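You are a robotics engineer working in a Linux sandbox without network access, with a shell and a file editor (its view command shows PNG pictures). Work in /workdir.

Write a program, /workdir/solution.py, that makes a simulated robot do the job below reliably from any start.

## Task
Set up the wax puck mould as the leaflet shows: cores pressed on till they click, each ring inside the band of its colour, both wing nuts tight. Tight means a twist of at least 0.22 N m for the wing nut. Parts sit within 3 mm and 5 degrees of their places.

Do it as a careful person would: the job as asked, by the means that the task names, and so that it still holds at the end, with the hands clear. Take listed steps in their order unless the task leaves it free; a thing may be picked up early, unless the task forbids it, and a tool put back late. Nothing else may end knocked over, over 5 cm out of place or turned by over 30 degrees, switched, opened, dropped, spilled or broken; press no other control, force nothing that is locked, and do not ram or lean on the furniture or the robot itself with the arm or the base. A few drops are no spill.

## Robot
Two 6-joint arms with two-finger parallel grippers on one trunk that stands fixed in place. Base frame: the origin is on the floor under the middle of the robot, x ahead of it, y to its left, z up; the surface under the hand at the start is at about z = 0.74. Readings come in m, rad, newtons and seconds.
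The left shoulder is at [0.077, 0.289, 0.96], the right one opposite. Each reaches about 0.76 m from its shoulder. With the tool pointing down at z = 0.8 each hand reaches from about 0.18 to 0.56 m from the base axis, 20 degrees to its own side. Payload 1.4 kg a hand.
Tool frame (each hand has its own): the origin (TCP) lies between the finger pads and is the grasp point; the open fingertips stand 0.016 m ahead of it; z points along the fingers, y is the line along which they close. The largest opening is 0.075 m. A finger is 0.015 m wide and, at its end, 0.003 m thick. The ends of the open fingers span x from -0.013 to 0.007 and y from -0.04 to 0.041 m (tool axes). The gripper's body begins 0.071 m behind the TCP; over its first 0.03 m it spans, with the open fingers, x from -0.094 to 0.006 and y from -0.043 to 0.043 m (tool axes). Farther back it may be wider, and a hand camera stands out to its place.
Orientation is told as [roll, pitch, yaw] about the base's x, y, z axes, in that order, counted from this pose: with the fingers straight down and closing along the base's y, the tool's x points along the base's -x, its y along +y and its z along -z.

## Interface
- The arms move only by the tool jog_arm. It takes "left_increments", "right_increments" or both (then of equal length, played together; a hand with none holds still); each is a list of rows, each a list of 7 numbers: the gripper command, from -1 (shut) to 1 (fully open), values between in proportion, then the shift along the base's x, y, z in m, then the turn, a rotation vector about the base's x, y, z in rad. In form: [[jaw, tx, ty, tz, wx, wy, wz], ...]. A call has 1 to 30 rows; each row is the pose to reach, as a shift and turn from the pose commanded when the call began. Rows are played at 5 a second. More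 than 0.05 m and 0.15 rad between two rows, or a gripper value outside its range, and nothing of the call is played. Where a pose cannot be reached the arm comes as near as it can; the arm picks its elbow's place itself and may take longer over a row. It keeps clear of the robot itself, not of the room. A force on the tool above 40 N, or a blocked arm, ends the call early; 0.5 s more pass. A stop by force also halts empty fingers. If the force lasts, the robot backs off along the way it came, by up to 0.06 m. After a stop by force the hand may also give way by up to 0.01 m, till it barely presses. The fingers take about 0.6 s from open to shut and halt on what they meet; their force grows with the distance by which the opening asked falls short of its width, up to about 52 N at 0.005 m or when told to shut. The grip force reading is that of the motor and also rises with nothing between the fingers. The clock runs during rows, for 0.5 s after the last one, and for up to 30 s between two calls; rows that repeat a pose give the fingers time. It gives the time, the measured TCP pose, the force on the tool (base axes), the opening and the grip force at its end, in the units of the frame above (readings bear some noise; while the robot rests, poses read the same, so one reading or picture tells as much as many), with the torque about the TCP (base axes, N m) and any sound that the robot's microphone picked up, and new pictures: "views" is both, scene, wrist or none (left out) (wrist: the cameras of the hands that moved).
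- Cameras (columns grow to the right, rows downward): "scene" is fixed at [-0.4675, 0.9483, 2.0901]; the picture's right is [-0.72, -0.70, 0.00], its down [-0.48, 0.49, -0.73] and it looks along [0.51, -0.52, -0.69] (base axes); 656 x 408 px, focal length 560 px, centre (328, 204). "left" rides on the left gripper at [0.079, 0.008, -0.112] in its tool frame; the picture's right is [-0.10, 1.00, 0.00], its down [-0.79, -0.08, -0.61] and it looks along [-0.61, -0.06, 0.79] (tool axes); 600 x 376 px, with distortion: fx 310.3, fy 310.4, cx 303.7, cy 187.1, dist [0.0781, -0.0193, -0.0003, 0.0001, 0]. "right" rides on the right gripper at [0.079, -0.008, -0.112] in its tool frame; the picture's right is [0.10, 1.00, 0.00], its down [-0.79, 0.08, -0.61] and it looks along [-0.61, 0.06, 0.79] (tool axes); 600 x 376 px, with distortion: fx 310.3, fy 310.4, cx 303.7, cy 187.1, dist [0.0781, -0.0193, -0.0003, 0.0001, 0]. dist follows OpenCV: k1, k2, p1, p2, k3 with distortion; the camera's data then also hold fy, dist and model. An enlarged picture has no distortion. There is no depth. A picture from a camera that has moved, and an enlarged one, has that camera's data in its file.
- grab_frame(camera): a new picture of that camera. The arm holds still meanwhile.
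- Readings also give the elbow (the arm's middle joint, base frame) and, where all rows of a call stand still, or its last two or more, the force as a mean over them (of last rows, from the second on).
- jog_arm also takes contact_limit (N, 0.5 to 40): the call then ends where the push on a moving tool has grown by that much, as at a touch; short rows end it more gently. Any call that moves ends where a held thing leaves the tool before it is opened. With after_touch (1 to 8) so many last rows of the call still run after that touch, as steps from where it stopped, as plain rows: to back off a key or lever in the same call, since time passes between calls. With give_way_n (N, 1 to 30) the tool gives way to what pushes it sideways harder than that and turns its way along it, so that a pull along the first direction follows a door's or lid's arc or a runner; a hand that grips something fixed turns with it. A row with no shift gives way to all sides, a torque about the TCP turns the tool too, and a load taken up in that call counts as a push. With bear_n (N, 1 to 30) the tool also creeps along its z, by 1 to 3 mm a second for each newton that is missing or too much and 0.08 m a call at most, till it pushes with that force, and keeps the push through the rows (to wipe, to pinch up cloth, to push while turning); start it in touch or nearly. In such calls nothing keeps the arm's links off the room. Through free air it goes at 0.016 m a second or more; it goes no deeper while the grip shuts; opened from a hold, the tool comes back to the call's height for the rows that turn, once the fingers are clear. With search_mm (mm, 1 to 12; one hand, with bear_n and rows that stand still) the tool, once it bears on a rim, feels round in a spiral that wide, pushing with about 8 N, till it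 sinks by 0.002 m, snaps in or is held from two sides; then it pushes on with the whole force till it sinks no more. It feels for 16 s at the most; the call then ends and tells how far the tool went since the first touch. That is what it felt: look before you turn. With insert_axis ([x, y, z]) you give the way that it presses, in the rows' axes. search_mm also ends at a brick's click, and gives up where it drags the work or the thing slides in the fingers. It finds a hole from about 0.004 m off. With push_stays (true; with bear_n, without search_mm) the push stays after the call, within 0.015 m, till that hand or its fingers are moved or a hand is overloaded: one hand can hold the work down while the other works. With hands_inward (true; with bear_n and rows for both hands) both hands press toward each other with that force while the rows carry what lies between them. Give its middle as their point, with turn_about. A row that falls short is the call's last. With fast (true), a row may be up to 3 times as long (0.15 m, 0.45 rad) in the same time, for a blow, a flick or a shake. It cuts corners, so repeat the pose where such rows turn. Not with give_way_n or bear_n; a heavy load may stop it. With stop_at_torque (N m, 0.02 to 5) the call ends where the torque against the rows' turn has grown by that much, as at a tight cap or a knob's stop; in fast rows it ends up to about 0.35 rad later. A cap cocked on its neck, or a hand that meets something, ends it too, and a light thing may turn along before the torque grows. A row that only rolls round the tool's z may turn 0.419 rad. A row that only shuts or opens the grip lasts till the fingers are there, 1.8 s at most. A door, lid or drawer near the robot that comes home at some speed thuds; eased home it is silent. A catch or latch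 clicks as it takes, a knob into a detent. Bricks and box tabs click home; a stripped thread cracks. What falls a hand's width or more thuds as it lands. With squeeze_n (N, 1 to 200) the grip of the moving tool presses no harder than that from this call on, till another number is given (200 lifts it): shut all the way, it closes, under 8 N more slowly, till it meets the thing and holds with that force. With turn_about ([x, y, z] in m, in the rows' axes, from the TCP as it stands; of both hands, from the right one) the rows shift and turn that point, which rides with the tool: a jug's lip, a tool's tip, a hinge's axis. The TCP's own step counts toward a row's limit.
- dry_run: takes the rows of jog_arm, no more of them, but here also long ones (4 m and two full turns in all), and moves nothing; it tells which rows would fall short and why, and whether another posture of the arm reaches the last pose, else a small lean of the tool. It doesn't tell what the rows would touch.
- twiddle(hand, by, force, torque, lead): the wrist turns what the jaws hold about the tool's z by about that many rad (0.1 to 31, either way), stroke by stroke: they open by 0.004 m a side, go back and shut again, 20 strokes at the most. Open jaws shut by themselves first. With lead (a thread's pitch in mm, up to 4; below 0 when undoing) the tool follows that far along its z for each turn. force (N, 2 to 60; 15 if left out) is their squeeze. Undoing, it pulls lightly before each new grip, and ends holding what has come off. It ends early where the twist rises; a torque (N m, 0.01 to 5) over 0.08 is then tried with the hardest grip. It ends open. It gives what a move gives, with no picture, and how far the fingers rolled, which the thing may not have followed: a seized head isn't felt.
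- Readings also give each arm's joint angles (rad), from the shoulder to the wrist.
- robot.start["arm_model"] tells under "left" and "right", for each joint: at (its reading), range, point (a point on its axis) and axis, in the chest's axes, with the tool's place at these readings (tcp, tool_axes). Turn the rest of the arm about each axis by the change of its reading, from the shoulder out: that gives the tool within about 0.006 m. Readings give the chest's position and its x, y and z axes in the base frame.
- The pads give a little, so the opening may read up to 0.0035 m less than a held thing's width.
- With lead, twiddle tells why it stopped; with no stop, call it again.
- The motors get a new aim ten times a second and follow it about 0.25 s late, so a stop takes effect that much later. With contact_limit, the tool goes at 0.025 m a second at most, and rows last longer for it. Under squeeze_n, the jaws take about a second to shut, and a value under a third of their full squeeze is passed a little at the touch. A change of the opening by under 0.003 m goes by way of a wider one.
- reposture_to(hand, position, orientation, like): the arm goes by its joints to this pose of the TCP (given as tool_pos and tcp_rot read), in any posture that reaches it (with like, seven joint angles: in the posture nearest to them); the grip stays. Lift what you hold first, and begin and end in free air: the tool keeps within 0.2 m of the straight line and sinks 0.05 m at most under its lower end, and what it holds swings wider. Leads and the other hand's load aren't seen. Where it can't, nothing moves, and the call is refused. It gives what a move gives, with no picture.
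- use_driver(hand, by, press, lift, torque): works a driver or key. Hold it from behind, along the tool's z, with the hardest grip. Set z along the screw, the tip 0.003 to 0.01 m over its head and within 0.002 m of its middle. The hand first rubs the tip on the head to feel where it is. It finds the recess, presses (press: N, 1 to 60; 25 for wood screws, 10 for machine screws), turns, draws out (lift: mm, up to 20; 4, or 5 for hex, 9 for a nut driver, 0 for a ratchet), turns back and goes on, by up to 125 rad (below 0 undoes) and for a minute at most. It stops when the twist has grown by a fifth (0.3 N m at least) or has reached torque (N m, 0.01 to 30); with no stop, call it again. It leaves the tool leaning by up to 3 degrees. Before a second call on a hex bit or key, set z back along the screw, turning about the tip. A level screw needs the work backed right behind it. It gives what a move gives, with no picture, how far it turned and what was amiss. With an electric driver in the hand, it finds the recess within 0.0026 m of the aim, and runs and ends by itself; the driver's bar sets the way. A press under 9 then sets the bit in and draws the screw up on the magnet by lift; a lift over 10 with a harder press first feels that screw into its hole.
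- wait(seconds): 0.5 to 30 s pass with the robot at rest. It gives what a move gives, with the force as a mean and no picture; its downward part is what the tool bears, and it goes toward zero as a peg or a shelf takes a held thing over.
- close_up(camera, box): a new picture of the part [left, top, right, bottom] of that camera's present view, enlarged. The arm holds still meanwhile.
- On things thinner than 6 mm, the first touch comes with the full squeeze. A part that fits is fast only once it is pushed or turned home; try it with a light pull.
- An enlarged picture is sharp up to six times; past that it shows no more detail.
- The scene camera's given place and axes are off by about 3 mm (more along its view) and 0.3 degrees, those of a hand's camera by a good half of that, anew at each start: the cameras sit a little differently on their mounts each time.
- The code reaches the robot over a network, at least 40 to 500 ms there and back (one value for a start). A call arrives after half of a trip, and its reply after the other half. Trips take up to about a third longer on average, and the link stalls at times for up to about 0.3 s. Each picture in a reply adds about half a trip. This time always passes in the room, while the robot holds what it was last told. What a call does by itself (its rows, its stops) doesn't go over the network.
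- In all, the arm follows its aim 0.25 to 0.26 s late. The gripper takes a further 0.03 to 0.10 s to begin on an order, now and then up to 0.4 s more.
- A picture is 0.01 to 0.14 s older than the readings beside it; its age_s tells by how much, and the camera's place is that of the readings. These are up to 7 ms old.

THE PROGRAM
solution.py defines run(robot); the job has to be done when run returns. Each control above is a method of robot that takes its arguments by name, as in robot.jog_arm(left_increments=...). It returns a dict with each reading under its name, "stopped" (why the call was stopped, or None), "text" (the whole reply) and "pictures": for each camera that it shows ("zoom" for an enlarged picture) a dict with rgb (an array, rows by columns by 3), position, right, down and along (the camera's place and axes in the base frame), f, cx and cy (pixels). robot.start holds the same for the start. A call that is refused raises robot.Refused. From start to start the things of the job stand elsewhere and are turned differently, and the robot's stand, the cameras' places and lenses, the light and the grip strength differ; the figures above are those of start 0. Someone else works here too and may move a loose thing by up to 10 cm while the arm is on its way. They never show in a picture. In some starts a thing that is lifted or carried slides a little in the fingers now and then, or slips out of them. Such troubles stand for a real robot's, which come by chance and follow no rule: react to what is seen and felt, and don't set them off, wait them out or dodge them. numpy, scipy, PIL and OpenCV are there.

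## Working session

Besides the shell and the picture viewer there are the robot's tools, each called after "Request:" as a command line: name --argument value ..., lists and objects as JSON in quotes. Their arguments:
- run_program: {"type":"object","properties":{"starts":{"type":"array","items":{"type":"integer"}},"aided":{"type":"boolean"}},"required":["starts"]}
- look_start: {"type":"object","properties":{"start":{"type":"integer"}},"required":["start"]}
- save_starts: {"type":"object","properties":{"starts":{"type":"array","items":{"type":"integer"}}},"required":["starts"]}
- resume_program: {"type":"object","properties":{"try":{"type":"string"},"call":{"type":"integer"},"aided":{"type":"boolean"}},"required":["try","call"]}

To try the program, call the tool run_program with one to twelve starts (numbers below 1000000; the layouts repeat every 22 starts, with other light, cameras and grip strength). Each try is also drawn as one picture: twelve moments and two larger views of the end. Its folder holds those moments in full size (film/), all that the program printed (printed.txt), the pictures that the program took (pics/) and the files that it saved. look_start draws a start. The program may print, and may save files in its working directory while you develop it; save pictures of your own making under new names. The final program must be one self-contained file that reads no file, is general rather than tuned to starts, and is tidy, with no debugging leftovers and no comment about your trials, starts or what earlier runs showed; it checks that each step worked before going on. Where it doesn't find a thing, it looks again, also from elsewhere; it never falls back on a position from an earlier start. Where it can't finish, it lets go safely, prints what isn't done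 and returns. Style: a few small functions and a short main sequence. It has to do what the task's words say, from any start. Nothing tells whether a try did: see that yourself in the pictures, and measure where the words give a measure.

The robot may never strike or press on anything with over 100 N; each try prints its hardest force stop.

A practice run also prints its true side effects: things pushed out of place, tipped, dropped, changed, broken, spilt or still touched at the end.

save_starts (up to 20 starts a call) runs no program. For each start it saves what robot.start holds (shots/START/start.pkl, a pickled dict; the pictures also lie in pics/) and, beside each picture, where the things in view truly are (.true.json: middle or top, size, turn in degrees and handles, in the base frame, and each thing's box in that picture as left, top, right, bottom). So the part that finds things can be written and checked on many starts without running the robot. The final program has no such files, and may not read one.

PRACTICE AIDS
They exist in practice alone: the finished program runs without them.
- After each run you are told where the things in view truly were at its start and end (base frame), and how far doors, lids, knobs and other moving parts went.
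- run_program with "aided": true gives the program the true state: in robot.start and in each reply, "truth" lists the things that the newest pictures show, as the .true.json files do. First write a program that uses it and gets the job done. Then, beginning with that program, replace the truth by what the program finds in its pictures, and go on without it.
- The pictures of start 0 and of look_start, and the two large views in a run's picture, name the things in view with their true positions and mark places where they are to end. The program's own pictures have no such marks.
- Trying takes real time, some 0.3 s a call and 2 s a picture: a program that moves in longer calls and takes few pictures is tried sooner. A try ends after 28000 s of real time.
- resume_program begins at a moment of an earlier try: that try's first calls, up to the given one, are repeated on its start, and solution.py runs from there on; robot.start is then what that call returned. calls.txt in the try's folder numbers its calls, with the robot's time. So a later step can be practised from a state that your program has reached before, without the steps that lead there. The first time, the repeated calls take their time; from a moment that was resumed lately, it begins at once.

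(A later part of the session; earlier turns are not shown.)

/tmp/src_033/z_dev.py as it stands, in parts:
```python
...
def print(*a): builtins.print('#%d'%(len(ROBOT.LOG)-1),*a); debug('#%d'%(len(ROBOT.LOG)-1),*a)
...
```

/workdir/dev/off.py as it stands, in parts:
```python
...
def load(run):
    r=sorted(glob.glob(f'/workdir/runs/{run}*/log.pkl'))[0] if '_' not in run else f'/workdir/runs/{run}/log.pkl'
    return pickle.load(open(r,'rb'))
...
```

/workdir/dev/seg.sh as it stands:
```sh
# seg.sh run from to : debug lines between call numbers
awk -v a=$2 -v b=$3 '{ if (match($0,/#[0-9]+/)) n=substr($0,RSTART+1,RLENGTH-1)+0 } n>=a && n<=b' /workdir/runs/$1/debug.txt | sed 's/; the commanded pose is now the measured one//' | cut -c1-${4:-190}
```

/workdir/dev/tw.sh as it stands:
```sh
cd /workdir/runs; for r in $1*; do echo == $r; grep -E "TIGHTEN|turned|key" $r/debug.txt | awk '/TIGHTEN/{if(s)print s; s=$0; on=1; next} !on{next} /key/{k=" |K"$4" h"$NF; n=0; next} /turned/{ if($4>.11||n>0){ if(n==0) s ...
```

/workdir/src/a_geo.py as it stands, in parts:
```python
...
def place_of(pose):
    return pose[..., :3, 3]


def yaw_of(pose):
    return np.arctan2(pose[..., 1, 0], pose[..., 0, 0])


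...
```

```bash
cd /workdir/dev; sh seg.sh 035_start55 592 800 150 | grep -E "key|turned|stopped|TIGHT|Setback" | head -70; sh tw.sh 035_start3; sh tw.sh 035_start42
```

```text
TIGHTEN (0.098, 0) left #592
  key -0.44 tilt 0.66 [0.5 0.3 0.2] height 7.2
  turned -1.87 -1.86 0.0
  key 1.78 tilt 0.49 [ 0.  -0.2  3.6] height 7.0
  #606 stopped: stopped in row 2 (left hand): the held thing left the tool
  turned -1.87 1.67 0.02
  #607 stopped: stopped in row 14 (left hand): the held thing left the tool
  turned -1.87 0.5 -0.0
  turned -1.87 -1.86 0.08
  key 1.78 tilt 0.45 [-2.2  0.6  3.8] height 7.0
  turned -1.87 -1.87 0.04
  key 1.78 tilt 0.53 [-1.   1.  -1.6] height 6.5
  #622 stopped: stopped in row 18 (left hand): the held thing left the tool
  turned -1.87 -0.16 -0.02
  turned -1.87 -1.86 0.07
  key 1.78 tilt 0.45 [0.4 0.3 4.4] height 5.6
  turned -1.87 -1.85 0.08
  key 1.79 tilt 0.45 [0.2 0.4 1.4] height 4.4
  turned -1.87 -1.86 0.05
  key 1.78 tilt 0.45 [ 0.4 -0.2  1. ] height 4.5
  #643 stopped: stopped in row 2 (left hand): the held thing left the tool
  turned -1.87 1.88 0.04
  #644 stopped: stopped in row 2 (left hand): the held thing left the tool
  turned -1.87 1.88 -0.01
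  #645 stopped: stopped in row 30 (left hand): the held thing left the tool
  turned -1.87 -1.36 -0.0
  turned -1.87 -1.86 0.07
  key 1.78 tilt 0.45 [-2.3  1.1  0.8] height 3.6
  turned -1.87 -1.86 0.08
  key 1.79 tilt 0.53 [0.3 1.8 3.4] height 3.7
  turned -1.87 -1.86 0.05
  key 1.78 tilt 0.45 [1.  1.2 2.6] height 2.6
  turned -1.87 -1.85 0.06
  key 1.79 tilt 0.45 [-0.8  0.2  4.8] height 1.7
  turned -1.87 -1.85 0.1
  key 1.79 tilt 0.45 [0.6 0.  0.4] height 1.2
  turned -1.87 -1.86 0.08
  key 1.78 tilt 0.44 [-1.  -0.5  0.9] height 0.6
  turned -1.87 -1.87 0.04
  key 1.77 tilt 0.44 [-4.6  4.1 14.8] height 0.8
  key -0.91 tilt 0.66 [-0.2 -3.5  3. ] height -0.6
  #700 stopped: stopped in row 11 (left hand): the torque grew by the amount asked
  turned -1.87 -0.93 0.08
  turned -0.98 -1.0 0.01
  turned -1.87 -1.9 -0.0
  key 1.75 tilt 0.44 [-1.8  1.3 17.8] height -0.2
  key -0.91 tilt 0.67 [ 0.4  0.4 -0.5] height 0.4
  turned -1.87 -1.87 0.03
  key 1.77 tilt 0.45 [-3.   1.  17.3] height 0.5
  key -0.92 tilt 0.66 [-0.9  0.  -5.1] height -0.0
  #725 stopped: stopped in row 2 (left hand): the held thing left the tool
  turned -1.87 -0.16 0.02
  turned -1.87 -1.87 0.05
  key 1.77 tilt 0.45 [-2.6  1.2 18. ] height 0.5
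  key -0.91 tilt 0.66 [-1.9  0.5 -4.4] height 0.3
  turned -1.87 -1.87 0.0
  key 1.77 tilt 0.45 [-2.9  2.8 17.1] height 0.3
  key -0.91 tilt 0.66 [-0.6  1.4 -5.6] height -0.3
  turned -1.87 -1.87 0.01
  key 1.77 tilt 0.45 [-2.1  2.  17.7] height 0.2
#756 Setback: a wing nut does not get tight
TIGHTEN (0.098, 0) left #783
  key -0.15 tilt 0.66 [ 0.4 -0.8  1. ] height -0.3
  turned -1.87 -1.86 0.05
  key 1.78 tilt 0.44 [-1.4  1.7  2.1] height -0.3
  #797 stopped: stopped in row 28 (left hand): the torque grew by the amount asked
  turned -1.87 -1.0 0.03
  turned -1.05 -1.05 0.02
  turned -1.87 -1.87 0.01
== 035_start32
TIGHTEN (.098, 0) right #527 |K.0 h-.0 -1.41:.14 -1.43:.35 -1.44:.98
TIGHTEN (-.098, 0) right #623 |K.0 h-.2 -.65:.17 -.67:.43 -.71:.46
TIGHTEN (.098, 0) right #723 |K.0 h-1.4 -1.55:.24 -1.57:.35 -1.61:.38 -1.58:.44 -1.59:.62
== 035_start33
TIGHTEN (.098, 0) left #496 |K.66 h-.4 -.94:.22 -.95:.0 -1.88:.01 |K.44 h-.2 1.71:.19 1.66:.34 1.63:.32 1.58:.33 1.53:.32 1.49:.38 1.44:.26 1.38:.31 1.33:.35 1.27:.24 1.22:.26 1.17:.3 1.13:.28 1.08:.39 1.03:.44 .99:.44 .94:.45 .85:.1 .76:-.01 -1.87:.02 |K.44 h-1.1 -1.81:.41 |K.44 h-1.3 1.38:.21 1.36:.43 1.31:.44 1.27:.48
TIGHTEN (-.098, 0) right #680 |K.61 h-.7 -.99:.31 -.99:.68
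TIGHTEN (.098, 0) left #791 |K.44 h-1.1 1.12:.17 1.09:.29 1.08:.59
== 035_start36
TIGHTEN (.098, 0) left #546 |K.0 h-.7 -.67:.21 -.69:.46
TIGHTEN (-.098, 0) right #644 |K.0 h-1.3 -.6:.22 -.6:.5
TIGHTEN (.098, 0) left #743 |K.04 h-.8 -.87:.23 -.88:.54
== 035_start42
TIGHTEN (.098, 0) right #603 |K.0 h-1.8 -.63:.18 -.66:.31 -.69:.43 -.73:.51
TIGHTEN (-.098, 0) right #701 |K.0 h.3 -.85:.23 -.86:.59
TIGHTEN (.098, 0) right #797 |K.13 h-3.7 -.79:.21 -.8:.46
```

```bash
cd /workdir; ls shots | tr '\n' ' '; python3 - <<'E'
import json,glob,numpy as np
for s in range(22):
    f=glob.glob(f'/workdir/shots/{s}/pics/*scene*.true.json') or glob.glob(f'/workdir/shots/{s}/*scene*.true.json')
    d=json.load(open(f[0]))
    th=d if isinstance(d,list) else d.get('things',d)
    if s==0: print([t for t in th if 'base' in t['name']])
    b=[t for t in th if 'base' in t['name']][0]
    p=np.array(b.get('middle') or b.get('top')); y=np.radians(b['turn'] if 'turn' in b else b.get('turn_deg',0))
    out=[]
    for e in 1,-1:
        q=p[:2]+e*.098*np.array([np.cos(y),np.sin(y)])
        out.append([round(float(np.hypot(q[0]-.06,q[1]-.3*sd)),3) for sd in (1,-1)])
    print(s,p[:2].round(3),round(np.degrees(y)),out)
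E
```

```text
0 1 10 11 12 13 14 15 16 17 18 19 2 20 21 3 4 5 6 7 8 9 [{'name': 'mould base', 'centre': [0.476, -0.057, 0.773], 'size': [0.23, 0.152, 0.067], 'yaw': -91.0, 'tilt': 0, 'foot_top_z': [0.74, 0.807], 'box': [296, 201, 343, 240]}]Traceback (most recent call last):
  File "<stdin>", line 11, in <module>
IndexError: too many indices for array: array is 0-dimensional, but 1 were indexed
```

```bash
cd /workdir; python3 - <<'E'
import json,glob,numpy as np
for s in range(22):
    f=glob.glob(f'/workdir/shots/{s}/pics/*scene*.true.json') or glob.glob(f'/workdir/shots/{s}/*scene*.true.json')
    d=json.load(open(f[0]))
    th=d if isinstance(d,list) else d.get('things',d)
    b=[t for t in th if 'base' in t['name']][0]
    p=np.array(b['centre']); y=np.radians(b['yaw'])
    out=[]
    for e in 1,-1:
        q=p[:2]+e*.098*np.array([np.cos(y),np.sin(y)])
        out.append([round(float(np.hypot(q[0]-.06,q[1]-.3*sd)),3) for sd in (1,-1)])
    print(s,p[:2].round(3),round(np.degrees(y)),out)
E
cat runs/035_start55/printed.txt | tail -5; ls runs/035_start55; tail -3 runs/035_start55/calls.txt | cut -c1-400
```

```text
0 [ 0.476 -0.057] -91 [[0.615, 0.439], [0.491, 0.539]]
1 [0.571 0.115] -159 [[0.474, 0.566], [0.621, 0.752]]
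2 [0.5   0.112] -98 [[0.513, 0.53], [0.463, 0.682]]
3 [ 0.455 -0.094] -178 [[0.496, 0.36], [0.629, 0.536]]
4 [ 0.486 -0.201] -83 [[0.741, 0.438], [0.578, 0.458]]
5 [0.545 0.   ] -90 [[0.627, 0.525], [0.525, 0.627]]
6 [ 0.559 -0.103] 83 [[0.595, 0.59], [0.698, 0.497]]
7 [ 0.38 -0.09] -175 [[0.456, 0.3], [0.566, 0.471]]
8 [0.52  0.048] -92 [[0.575, 0.521], [0.488, 0.643]]
9 [ 0.434 -0.182] 7 [[0.666, 0.489], [0.566, 0.296]]
10 [ 0.434 -0.129] 172 [[0.499, 0.333], [0.646, 0.497]]
11 [ 0.653 -0.055] 97 [[0.636, 0.674], [0.755, 0.623]]
12 [ 0.531 -0.118] -88 [[0.701, 0.482], [0.567, 0.545]]
13 [ 0.494 -0.034] -87 [[0.616, 0.47], [0.49, 0.562]]
14 [0.506 0.05 ] -99 [[0.553, 0.5], [0.486, 0.642]]
15 [0.539 0.002] 105 [[0.497, 0.603], [0.639, 0.545]]
16 [ 0.484 -0.027] -90 [[0.6, 0.459], [0.482, 0.563]]
17 [0.437 0.199] 11 [[0.48, 0.701], [0.305, 0.556]]
18 [0.495 0.1  ] -90 [[0.527, 0.53], [0.447, 0.661]]
19 [ 0.549 -0.176] -89 [[0.755, 0.491], [0.617, 0.535]]
20 [ 0.429 -0.114] 7 [[0.616, 0.507], [0.505, 0.323]]
21 [ 0.458 -0.043] -90 [[0.594, 0.429], [0.467, 0.533]]
#475 Setback: stopped in row 13 (left hand): the held thing left the tool; the commanded pose is now the measured one
#756 Setback: a wing nut does not get tight
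#940 Setback: a wing nut does not get tight
#1119 Setback: a wing nut does not get tight
#1316 The mould is set up.
calls.txt
debug.txt
film
film.png
log.pkl
pics
printed.txt
solution.py
1314 2596.2 s jog_arm
1315 2597.8 s jog_arm
1316 2604.2 s jog_arm
```

```bash
cd /workdir/dev; sh seg.sh 035_start42 450 570 170 | grep -v "see mould" | head -60; cat pv.py; cat ed.py
```

```text
  #451 see wing nut 0.83 [-0.6 -0.4  0.5  4.3 -0.1  1.2]
  grasp miss [ 0.328 -0.338  2.836]
  #457 see wing nut 0.82 [ 0.1  0.5 -0.3  4.9  0.5  2.5]
  grasp miss [-0.275 -0.484  2.594]
  #463 see wing nut 0.79 [-0.1  0.5  0.5  4.3 -1.3  1.5]
  grasp miss [ 0.481 -0.764  1.268]
#464 Setback: the wing nut is not in the hand
wing nut [(0.63, [0.676, -0.15, 0.74]), (0.61, [0.369, -0.306, 0.739])]
MOVE wing nut right (0.098, 0) cost 3.2 lean 0.77 [ 0.676 -0.15   0.74 ] #492
  #494 see wing nut 0.72 [  0.1  -7.6   1.3  -1.4  -4.5 -12.2]
  #500 see wing nut 0.63 [ 0.6  0.9  0.1  0.1 -0.4  2.3]
  grasp miss [ 2.821 -0.609  2.51 ]
  #505 see wing nut 0.72 [-0.6  0.3 -0.5 -8.4  1.2  1.7]
  grasp miss [ 0.775 -0.63   2.107]
  #510 see wing nut 0.71 [ 0.   0.2  0.3 -9.6  2.8  2.6]
  grasp miss [-0.249  0.082 -2.511]
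#511 Setback: the wing nut is not in the hand
wing nut [(0.63, [0.37, -0.308, 0.737]), (0.54, [0.676, -0.16, 0.74])]
MOVE wing nut right (0.098, 0) cost 5.1 lean 0.77 [ 0.676 -0.16   0.74 ] #539
  #541 see wing nut 0.79 [-0.2  3.1  0.9  4.4  1.9  4.4]
  #545 see wing nut 0.70 [  0.2   0.3  -0.4 -11.4  -1.1   1.7]
  grasp miss [ 0.06   0.682 -1.053]
  #547 see wing nut 0.66 [ -0.1  -0.4   3.6   7.5 -22.7   0.6]
  #550 see wing nut 0.63 [-1.3 -0.4  0.6  1.7 13.1  3. ]
  #552 see stud 0.73 [ 0.5  0.5 -0.   0.1 -0.4  0. ]
  #552 see stud 0.88 [ 0.5 -0.1  0.2  0.  -0.1  0. ]
  peck 0 [0. 0. 0.] [ 1.7  0.5 -0.4]
  #555 see wing nut 0.56 [  0.2  -0.2   0.3 -15.6 -17.5  -8.1]
  peck 1 [0. 0. 0.] [ 2.1 -0.3  0.7]
  peck 2 [0. 0. 0.] [ 2.8 -0.3  0.8]
  peck 3 [0.5 0.4 0. ] [ 0.8 -0.4  0.6]
  #560 see wing nut 0.55 [ 1.3  0.3 -0.6 -4.9 -8.4  4.2]
  peck 4 [-1.1 -0.1  0. ] [-2.2  0.7  0.3]
  peck 5 [ 1.2 -0.5  0. ] [-0.1 -0.3 -3.9]
  pressed [  1.61    0.197   0.479  -6.585 -10.384  14.739]
  #570 see wing nut 0.64 [  -0.5    1.8    1.7    2.7    1.5 -100.2]
  seated [-0.231  0.843  0.516] 0.005
MOVE wing nut right (-0.098, 0) cost 0.1 lean 0.00 [ 0.37  -0.308  0.737] #570
from off import *
# pv.py cols scale run:k,k,k ...
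ims=[]
for a in sys.argv[3:]:
    run,ks=a.split(':'); L=load(run)
    for k in ks.split(','):
        dots=not k.endswith('n'); k=int(k.rstrip('n'))
        v=view_of(L[k][2]); im=v.rgb
        if dots and 'fit' in v.note: im=overlay(v,v.note['fit'],v.note['outline'])
        im=im.astype(np.uint8); cv2.putText(im,run[4:]+' %d'%k,(3,14),0,.5,(255,255,0)); ims.append(im)
show(ims,int(sys.argv[1]),float(sys.argv[2]))
def ed(f,*pairs):
    p='/workdir/src/'+f+'.py'; s=open(p).read()
    for a,b in zip(pairs[::2],pairs[1::2]):
        assert s.count(a)==1,(f,s.count(a),a)
        s=s.replace(a,b)
    open(p,'w').write(s)
def fn(f,name,new):
    """replace a top-level function or a method"""
    import re
    p='/workdir/src/'+f+'.py'; s=open(p).read()
    m=re.search(r'^( *)def %s\(.*\n(?:(?:\1 +.*)?\n)*'%name,s,re.M); assert m,name
    tail=m.group(0)[len(m.group(0).rstrip('\n')):]
    open(p,'w').write(s[:m.start()]+(new.strip('\n')+tail if new else '')+s[m.end():])
```

```bash
cd /workdir/dev; python3 - <<'E'
from off import *
L=load('035_start42')
for k in 463,464,510,511,545,546:
    d=L[k][2]; print(k,L[k][0],d.get('right_finger_gap'),d.get('right_grip_force'),d.get('right_wrist_force'))
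E
python3 pv.py 3 0.75 035_start42:463,510,545
```

```text
463 close_up None None None
464 jog_arm 0.0026 50.3 [-1.4, 0.9, -0.2]
510 close_up None None None
511 jog_arm 0.0003 38.0 [2.0, 0.4, 0.2]
545 close_up None None None
546 jog_arm 0.0149 34.6 [-1.6, 0.0, -0.2]
```

View /tmp/a.png

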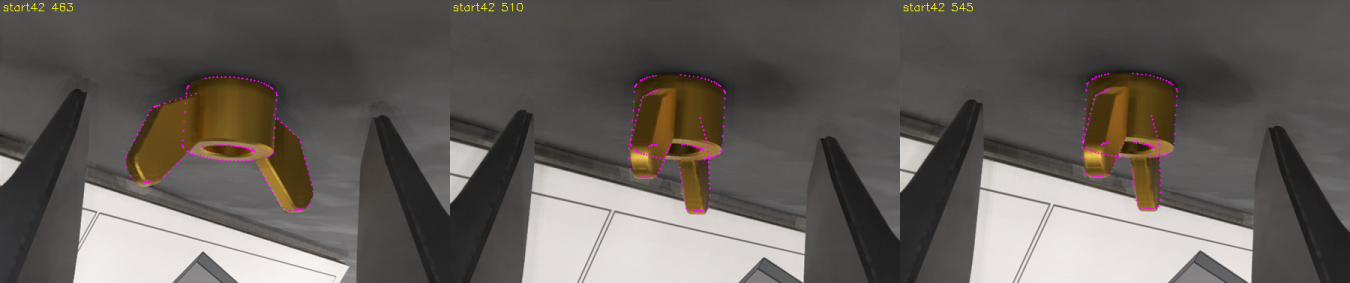

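```bash
cd /workdir/dev; python3 - <<'E'
from off import *
L=load('035_start42')
for k in range(440,552):
    d=L[k][2]
    if d.get('truth') and 'note' in d and 'fit' in d['note']:
        t=[t for t in d['truth'] if 'nut' in t['name'] and t['centre'][0]>.6]
        n=d['note']; print(k,t and (t[0]['centre'],t[0]['yaw'],t[0]['tilt']),(place_of(n['fit'])*1000).round(1),round(np.degrees(yaw_of(n['fit']))),'tcp',(place_of(n['tool'])*1000).round(1))
    elif 'right_tool_pos' in d and (458<k<468 or 504<k<514 or k>541): print(k,'    ',d['right_tool_pos'],d['right_finger_gap'],d['right_grip_force'],d['right_wrist_force'],d['clock'],d.get('heard'))
E
```

```text
441 [] [ 663.6 -179.8  740.3] 115 tcp [ 659.7 -189.8  807. ]
451 [] [ 663.  -180.3  740.7] 115 tcp [ 658.6 -187.2  756.6]
457 [] [ 663.1 -179.8  740.4] 115 tcp [ 658.5 -186.3  756.5]
459      [0.6614, -0.1738, 0.7688] 0.0497 0.0 [0.7, 0.6, 0.9] 871.0 None
460      [0.6636, -0.1735, 0.7731] 0.0497 0.0 [-0.5, -0.4, 0.4] 872.4 None
461      [0.6604, -0.1739, 0.7651] 0.0497 0.1 [0.9, -0.8, -0.3] 873.8 None
462      [0.6618, -0.1733, 0.7665] 0.0502 0.2 [-0.6, 0.5, 0.3] 875.4 None
463 [] [ 663.  -179.3  740.9] 115 tcp [ 658.3 -186.5  758.4]
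464      [0.6629, -0.1732, 0.7708] 0.0026 50.3 [-1.4, 0.9, -0.2] 878.1 None
465      [0.6634, -0.1727, 0.7719] 0.0281 0.1 [-0.8, -1.1, 1.0] 879.5 None
466      [0.2269, -0.4822, 1.005] 0.0281 0.0 [1.9, -0.7, 0.1] 884.9 None
467      [0.2269, -0.4823, 1.0049] 0.0281 0.0 [1.0, -1.1, -0.2] 889.0 None
494 [] [ 676.4 -157.9  741.2] 60 tcp [ 672.  -157.8  804.5]
500 [] [ 677.  -157.   741.3] 60 tcp [ 669.1 -164.1  757.5]
505 [] [ 676.4 -156.7  740.8] 60 tcp [ 669.7 -162.   757.5]
506      [0.6732, -0.1472, 0.7662] 0.0498 0.0 [1.6, 0.1, -0.2] 951.9 None
507      [0.6724, -0.1489, 0.7663] 0.0498 0.0 [-0.6, 1.0, 0.4] 953.3 None
508      [0.6744, -0.1476, 0.7714] 0.0498 0.1 [1.1, -0.1, -0.1] 954.7 None
509      [0.6747, -0.1478, 0.7713] 0.0498 0.1 [0.4, 1.1, -0.5] 956.2 None
510 [] [ 676.4 -156.5  741.1] 60 tcp [ 670.6 -161.4  762.3]
511      [0.6784, -0.1471, 0.7767] 0.0003 38.0 [2.0, 0.4, 0.2] 959.0 None
512      [0.6783, -0.1467, 0.7766] 0.028 0.1 [0.5, -0.2, 0.3] 960.4 None
513      [0.226, -0.4796, 1.007] 0.028 0.1 [1.6, -0.4, 1.3] 966.2 None
541 [] [ 675.8 -156.5  741. ] 62 tcp [ 672.7 -166.5  804.9]
542      [0.6733, -0.1463, 0.7886] 0.05 0.1 [0.4, -0.2, 0.3] 1022.2 None
543      [0.6738, -0.1474, 0.7721] 0.05 0.0 [-1.4, -0.1, 1.3] 1024.0 None
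544      [0.6744, -0.1468, 0.7693] 0.05 0.1 [0.7, -1.2, 0.3] 1025.5 None
545 [] [ 676.  -156.1  740.6] 62 tcp [ 670.7 -161.7  760.3]
546      [0.673, -0.147, 0.7662] 0.0149 34.6 [-1.6, 0.0, -0.2] 1028.1 None
547 [] [ 674.7 -157.2  741.3] 62 tcp [ 669.1 -162.   757.3]
548      [0.6708, -0.1473, 0.787] 0.0149 34.7 [1.2, 0.7, -0.9] 1031.1 None
549      [0.5202, -0.1031, 0.8587] 0.0149 33.9 [-0.2, -0.7, -0.5] 1034.5 None
550 [] [ 521.3 -116.6  834.6] 46 tcp [ 515.7 -119.2  850.3]
551 [] [ 421.7 -124.8  754.6] 7 tcp [ 515.8 -119.2  850.3]
```

```bash
cd /workdir/dev; python3 - <<'E'
from off import *
L=load('035_start42')
for k in list(range(458,466))+list(range(506,513))+list(range(542,548)):
    n,kw,d=L[k]
    if n=='jog_arm':
        r=np.array(kw['right_increments']); print(k,len(r),(r[-1,1:]*1000).round(1),d['right_tool_pos'],d['right_joint angles'],d['right_torque'])
print(L[511][2]['text'][:600])
for run in '035_start42','035_start55','035_start33','035_start32':
    L=load(run); last=None; out=[]
    for k,(n,kw,d) in enumerate(L):
        if n=='jog_arm':
            for a in 'left','right':
                if 'squeeze_n' in kw and a+'_increments' in kw and kw[a+'_increments'][0][0]==-1:
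                    out.append((k,round(1000*(d[a+'_tool_pos'][2]-last[a+'_tool_pos'][2]),1),round(d[a+'_finger_gap']*1000)))
            last=d
    print(run,out)
E
```

```text
458 3 [ 0.1  0.4  2.7 -0.3 -0.6  3. ] [0.6617, -0.1742, 0.7654] [0.082, 1.292, 0.0, 0.757, 0.527, 0.937, -0.677] [-0.01, -0.02, -0.03]
459 3 [ 0.9  0.6  4.9 -1.7 -6.9  5.9] [0.6614, -0.1738, 0.7688] [0.082, 1.288, 0.0, 0.75, 0.543, 0.934, -0.686] [-0.01, 0.01, -0.01]
460 3 [ 1.2  0.   1.5 -2.2 -6.9 -3.9] [0.6636, -0.1735, 0.7731] [0.084, 1.286, 0.0, 0.738, 0.55, 0.939, -0.688] [0.04, 0.01, 0.0]
461 3 [-1.2  0.4 -2.8  3.4  1.4 -1.2] [0.6604, -0.1739, 0.7651] [0.084, 1.286, 0.0, 0.766, 0.529, 0.939, -0.688] [-0.01, 0.02, 0.0]
462 4 [ 2.   0.9  2.2  3.3 -7.1 -1.5] [0.6618, -0.1733, 0.7665] [0.084, 1.283, 0.0, 0.771, 0.518, 0.942, -0.679] [-0.01, -0.01, -0.02]
464 2 [0. 0. 0. 0. 0. 0.] [0.6629, -0.1732, 0.7708] [0.084, 1.271, 0.0, 0.784, 0.506, 0.935, -0.675] [-0.02, 0.03, -0.01]
465 2 [0. 0. 0. 0. 0. 0.] [0.6634, -0.1727, 0.7719] [0.084, 1.271, 0.0, 0.778, 0.51, 0.937, -0.675] [0.02, 0.0, 0.01]
506 3 [-0.5 -0.2  2.5  0.6  0.   1.2] [0.6732, -0.1472, 0.7662] [0.159, 1.225, 0.0, 0.918, 0.274, 1.159, -0.335] [-0.04, -0.01, 0.03]
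507 3 [ 1.2 -0.1  5.1  4.4 -7.5 -0.6] [0.6724, -0.1489, 0.7663] [0.157, 1.223, 0.0, 0.916, 0.281, 1.157, -0.333] [-0.02, 0.02, -0.01]
508 3 [  2.4   0.2   5.    2.7 -13.5  -1. ] [0.6744, -0.1476, 0.7714] [0.159, 1.211, 0.0, 0.93, 0.264, 1.157, -0.332] [-0.03, -0.02, 0.04]
509 4 [ 0.4 -0.7 -3.2 -1.7  3.1  0.2] [0.6747, -0.1478, 0.7713] [0.157, 1.211, 0.0, 0.93, 0.262, 1.157, -0.332] [0.03, -0.02, 0.02]
511 2 [0. 0. 0. 0. 0. 0.] [0.6784, -0.1471, 0.7767] [0.157, 1.211, 0.0, 0.916, 0.264, 1.154, -0.335] [-0.04, 0.02, 0.01]
512 2 [0. 0. 0. 0. 0. 0.] [0.6783, -0.1467, 0.7766] [0.157, 1.211, 0.0, 0.916, 0.264, 1.152, -0.335] [0.01, 0.03, 0.02]
542 6 [ -2.6   5.1 -22.3  -4.7   6.   14.9] [0.6733, -0.1463, 0.7886] [0.157, 1.185, 0.0, 0.911, 0.319, 1.138, -0.353] [0.0, -0.01, 0.0]
543 5 [  0.5  -0.5 -17.1  -4.2   0.7   0.3] [0.6738, -0.1474, 0.7721] [0.155, 1.222, 0.0, 0.899, 0.3, 1.138, -0.361] [-0.02, -0.02, 0.0]
544 4 [ 0.1  0.1 -3.6  1.9 -0.8 -4.5] [0.6744, -0.1468, 0.7693] [0.155, 1.227, 0.0, 0.904, 0.284, 1.138, -0.36] [0.01, 0.02, 0.02]
546 2 [0. 0. 0. 0. 0. 0.] [0.673, -0.147, 0.7662] [0.157, 1.227, 0.0, 0.913, 0.278, 1.14, -0.356] [0.01, -0.04, 0.0]
clock: 959.0
left_tool_pos: [0.2011, 0.4878, 0.9947]
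left_tcp_rot: [-0.052, -0.117, 0.812]
left_wrist_force: [0.6, -0.2, 0.5]
left_mean force: [-0.09, -0.2, 0.0]
left_torque: [-0.01, 0.0, -0.01]
left_finger_gap: 0.0744
left_grip_force: 0.1
left_joint angles: [-0.949, -0.075, 0.0, 1.826, 1.281, 1.504, -0.136]
left_elbow: [0.0584, 0.2994, 1.2247]
right_tool_pos: [0.6784, -0.1471, 0.7767]
right_tcp_rot: [0.082, -0.836, 0.623]
right_wrist_force: [2.0, 0.4, 0.2]
right_mean force: [-0.19, -0.16, 0.13]
right_torque: [-0.04, 0.02, 0.01]
right_finger_gap: 0.0003
right_grip_force: 38.0
right_joint angle
035_start42 [(62, -0.4, 47), (88, -0.4, 47), (112, -1.0, 46), (135, -0.3, 47), (160, -2.2, 13), (182, -0.7, 13), (208, -1.4, 13), (237, -0.4, 14), (258, -0.7, 55), (294, -3.4, 55), (322, 1.1, 56), (345, -0.3, 55), (375, 0.4, 23), (395, -0.2, 21), (425, -0.8, 21), (464, 4.3, 3), (511, 5.4, 0), (546, -3.1, 15), (588, -0.1, 15), (697, -0.1, 20), (794, 0.0, 19), (806, 0.1, 20)]
035_start55 [(64, 0.1, 46), (90, -0.7, 46), (124, 0.1, 46), (152, 0.2, 47), (191, -1.4, 46), (216, -0.3, 13), (237, -0.3, 13), (270, 0.0, 13), (295, 0.2, 13), (326, -0.4, 55), (353, -0.9, 55), (378, 3.5, 55), (407, -0.2, 55), (438, -1.0, 23), (467, -0.8, 21), (523, -0.4, 21), (546, -1.3, 15), (577, -0.4, 15), (1156, 0.1, 21), (1274, 11.0, 0), (1298, -0.8, 21), (1312, 0.3, 20)]
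035_start33 [(67, -1.1, 47), (94, -0.1, 47), (116, 0.0, 47), (142, 0.3, 47), (169, 0.0, 13), (193, 0.3, 13), (214, 0.1, 13), (243, 0.1, 13), (265, 0.1, 55), (296, 0.3, 55), (320, -0.3, 55), (355, -0.8, 55), (380, 0.5, 23), (402, -0.1, 21), (435, -0.1, 21), (458, -2.5, 15), (481, -0.1, 15), (614, 10.3, 0), (626, 0.3, 21), (675, 0.2, 20), (788, -0.6, 17), (816, -0.1, 20)]
035_start32 [(61, 0.5, 21), (86, -0.3, 47), (110, 0.1, 46), (138, -1.4, 46), (163, -0.3, 47), (185, -1.2, 13), (207, -1.5, 13), (241, 0.2, 13), (261, -0.1, 14), (286, -0.5, 55), (312, -1.2, 56), (337, -1.3, 55), (358, -0.9, 55), (397, -0.9, 23), (415, 0.1, 21), (444, -0.7, 21), (475, -0.6, 15), (508, -1.0, 14), (620, 0.0, 20), (720, 0.0, 21), (732, 0.0, 21)]
```

```bash
cd /workdir/dev; for s in 4 7 13; do echo == $s; sh seg.sh 035_start$s 100 330 150 | grep -v "see mould" | head -48; done
```

```text
== 4
MOVE wing nut right None cost 18.1 lean 2.20 [ 0.323 -0.419  0.754] #113
  #115 see wing nut 0.73 [ -0.6  -2.4  -0.6 -43.    6.4   5.6]
  #121 see wing nut 0.70 [-0.1  0.1 -2.1  3.3  0.1  2.7]
  grasp miss [ 0.336 -3.68   2.046]
  #123 see wing nut 0.74 [-0.1 -0.2  0.8 18.  -3.6 -2.3]
  grasp miss [ 0.224 -2.307  2.034]
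  #126 see wing nut 0.73 [ 0.2  1.5 -2.   0.9 -1.7 32.8]
  grasp miss [-0.158 -5.291  1.656]
  #128 see wing nut 0.67 [ -0.7   0.8   0.3  16.6 -14.4   1.1]
  #130 stopped: stopped in row 30 (right hand): the held thing left the tool
  #130 heard thud
#130 Setback: stopped in row 30 (right hand): the held thing left the tool
wing nut [(0.63, [0.512, 0.315, 0.738]), (0.35, [0.3, -0.366, 0.747], 1.58)]
plan leans [-1, 0] tilts 1.58 1.57
MOVE wing nut right None cost 18.5 lean 1.57 [ 0.3   -0.366  0.747] #158
  #160 see wing nut 0.81 [ -0.6   1.6   1.8 107.   16.4  32.3]
  #166 see wing nut 0.81 [-0.1 -0.2  0.4  0.4  2.3 -1.1]
  grasp miss [ 1.986 -0.029 -1.368]
  #170 see wing nut 0.80 [-0.2 -0.3  0.4 -2.6  4.5 -0.4]
  grasp miss [-1.17   0.784 -1.664]
  #172 see wing nut 0.81 [ -0.6   0.5   0.7   5.   13.4 -18.3]
  #174 stopped: stopped in row 11 (right hand): the held thing left the tool
  #174 heard thud
#174 Setback: stopped in row 11 (right hand): the held thing left the tool
wing nut [(0.56, [0.511, 0.316, 0.74]), (0.34, [0.366, -0.369, 0.739])]
plan leans [0, 0] tilts 0.0 0.0
  #204 see wing nut 0.77 [  -7.2    3.2    9.3 1201.9  977.7  625.4]
plan leans [-34, 52] tilts 1.52 0.0
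MOVE wing nut right None cost 14.4 lean 0.91 [ 0.358 -0.366  0.748] #204
  #206 see wing nut 0.85 [-0.9 -0.8 -2.2 52.7 60.9 14.2]
  #216 see wing nut 0.80 [-0.9 -0.9 -0.7  1.4  4.3  6.9]
  grasp miss [ 2.06   2.485 -9.914]
  #222 see wing nut 0.78 [-0.2 -1.7 -3.6  0.8 -0.9 -0.6]
  grasp miss [ 2.065  2.188 -9.953]
  #227 stopped: stopped in row 3 (right hand): the arm was blocked (hand on something outside)
#227 Setback: stopped in row 3 (right hand): the arm was blocked (hand on something outside)
wing nut [(0.63, [0.509, 0.315, 0.742]), (0.4, [0.366, -0.367, 0.738]), (0.25, [0.34, -0.33, 0.8], 1.66)]
plan leans [24, 24] tilts 0.0 0.0
  #256 see wing nut 0.31 [  2.3   1.1  -4.1  -2.3  -6.1 -50.7]
#257 recovered
cpu 301 342
== 7
MOVE wing nut right None cost 13.0 lean 1.57 [ 0.281 -0.458  0.787] #109
  #111 see wing nut 0.18 [  10.1   -3.1   -3.5    0.9   -2.3 -145.5]
#111 Setback: the wing nut is not where it was
wing nut [(0.58, [0.392, -0.493, 0.737]), (0.37, [0.303, -0.49, 0.739], 1.49)]
plan leans [-33, 52] tilts 1.49 0.0
MOVE wing nut right None cost 19.8 lean 0.91 [ 0.303 -0.49   0.739] #138
  #140 see wing nut 0.87 [-10.5   4.8   9.2 110.1 396.2  10.8]
now tilt 1.68
plan leans [-13, -19] tilts 1.68 1.57
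MOVE wing nut right None cost 18.0 lean 1.90 [ 0.293 -0.485  0.748] #140
  #143 see wing nut 0.87 [   0.9    1.6    1.1  -32.6 -175.5   -7.1]
  #150 see wing nut 0.96 [ 0.9  0.2  1.7 -5.3 -4.8  0.2]
  grasp miss [-0.077  0.953  0.557]
  #152 see wing nut 0.94 [-0.  -0.5 -0.1  0.3  5.9 31.7]
  #155 see wing nut 0.88 [  0.4   0.1   0.  -10.3   9.7  -0.1]
  #160 see wing nut 0.85 [1.2 0.2 0.3 2.4 1.6 4.8]
now tilt 1.57
plan leans [50, -40] tilts 1.57 0.0
MOVE wing nut right None cost 10.4 lean 0.70 [ 0.401 -0.39   0.748] #160
  #162 see wing nut 0.92 [ -0.7   1.6   2.8 -11.3   6.1   3.6]
  #166 see wing nut 0.83 [-1.5  0.3  1.2  2.8 -7.2 -5.6]
  grasp miss [0.786 2.199 0.642]
  #168 see wing nut 0.89 [-0.2 -0.1 -0.2 -2.6 -6.4 -0.8]
  #171 see wing nut 0.74 [  0.6   0.3  -4.3  -6.6 -21.7   0.6]
  #176 see wing nut 0.77 [ 1.2 -1.  -1.  -2.1  8.4 -1.5]
now tilt 0.0
#177 recovered
cpu 161 341
== 13
MOVE wing nut right None cost 11.3 lean 0.91 [ 0.297 -0.395  0.747] #124
  #126 see wing nut 0.03 [-12.5  -4.3   2.3  -0.8   0.3 -55. ]
#126 Setback: the wing nut is not where it was
wing nut [(0.69, [0.269, 0.378, 0.739]), (0.35, [0.357, -0.426, 0.748], 1.66)]
#153 Setback: a part or its place is out of reach
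wing nut [(0.67, [0.268, 0.378, 0.74]), (0.34, [0.358, -0.425, 0.748], 1.57)]
plan leans [49, -40] tilts 1.57 0.0
MOVE wing nut right None cost 13.8 lean 0.70 [ 0.358 -0.425  0.748] #179
  #181 see wing nut 0.94 [ -1.8  -0.9   2.4 -24.8 -42.5  12.3]
  #186 see wing nut 0.84 [ 0.3 -1.1 -0.1 -6.   0.4  3.8]
  grasp miss [-0.228  1.609 -2.658]
  #190 see wing nut 0.81 [0.2 0.5 0.3 1.2 0.5 0.9]
  grasp miss [ 0.891  1.226 -0.118]
  #192 see wing nut 0.92 [  0.6   0.9  -0.3  -6.6 -34.5   0.6]
  #195 see wing nut 0.55 [-0.3 -0.7 -3.3 -6.5  0.6  0.6]
  #200 see wing nut 0.75 [ -1.7   7.2  -1.3 -16.6   1.6  15.7]
now tilt 0.0
#201 recovered
cpu 182 326
```

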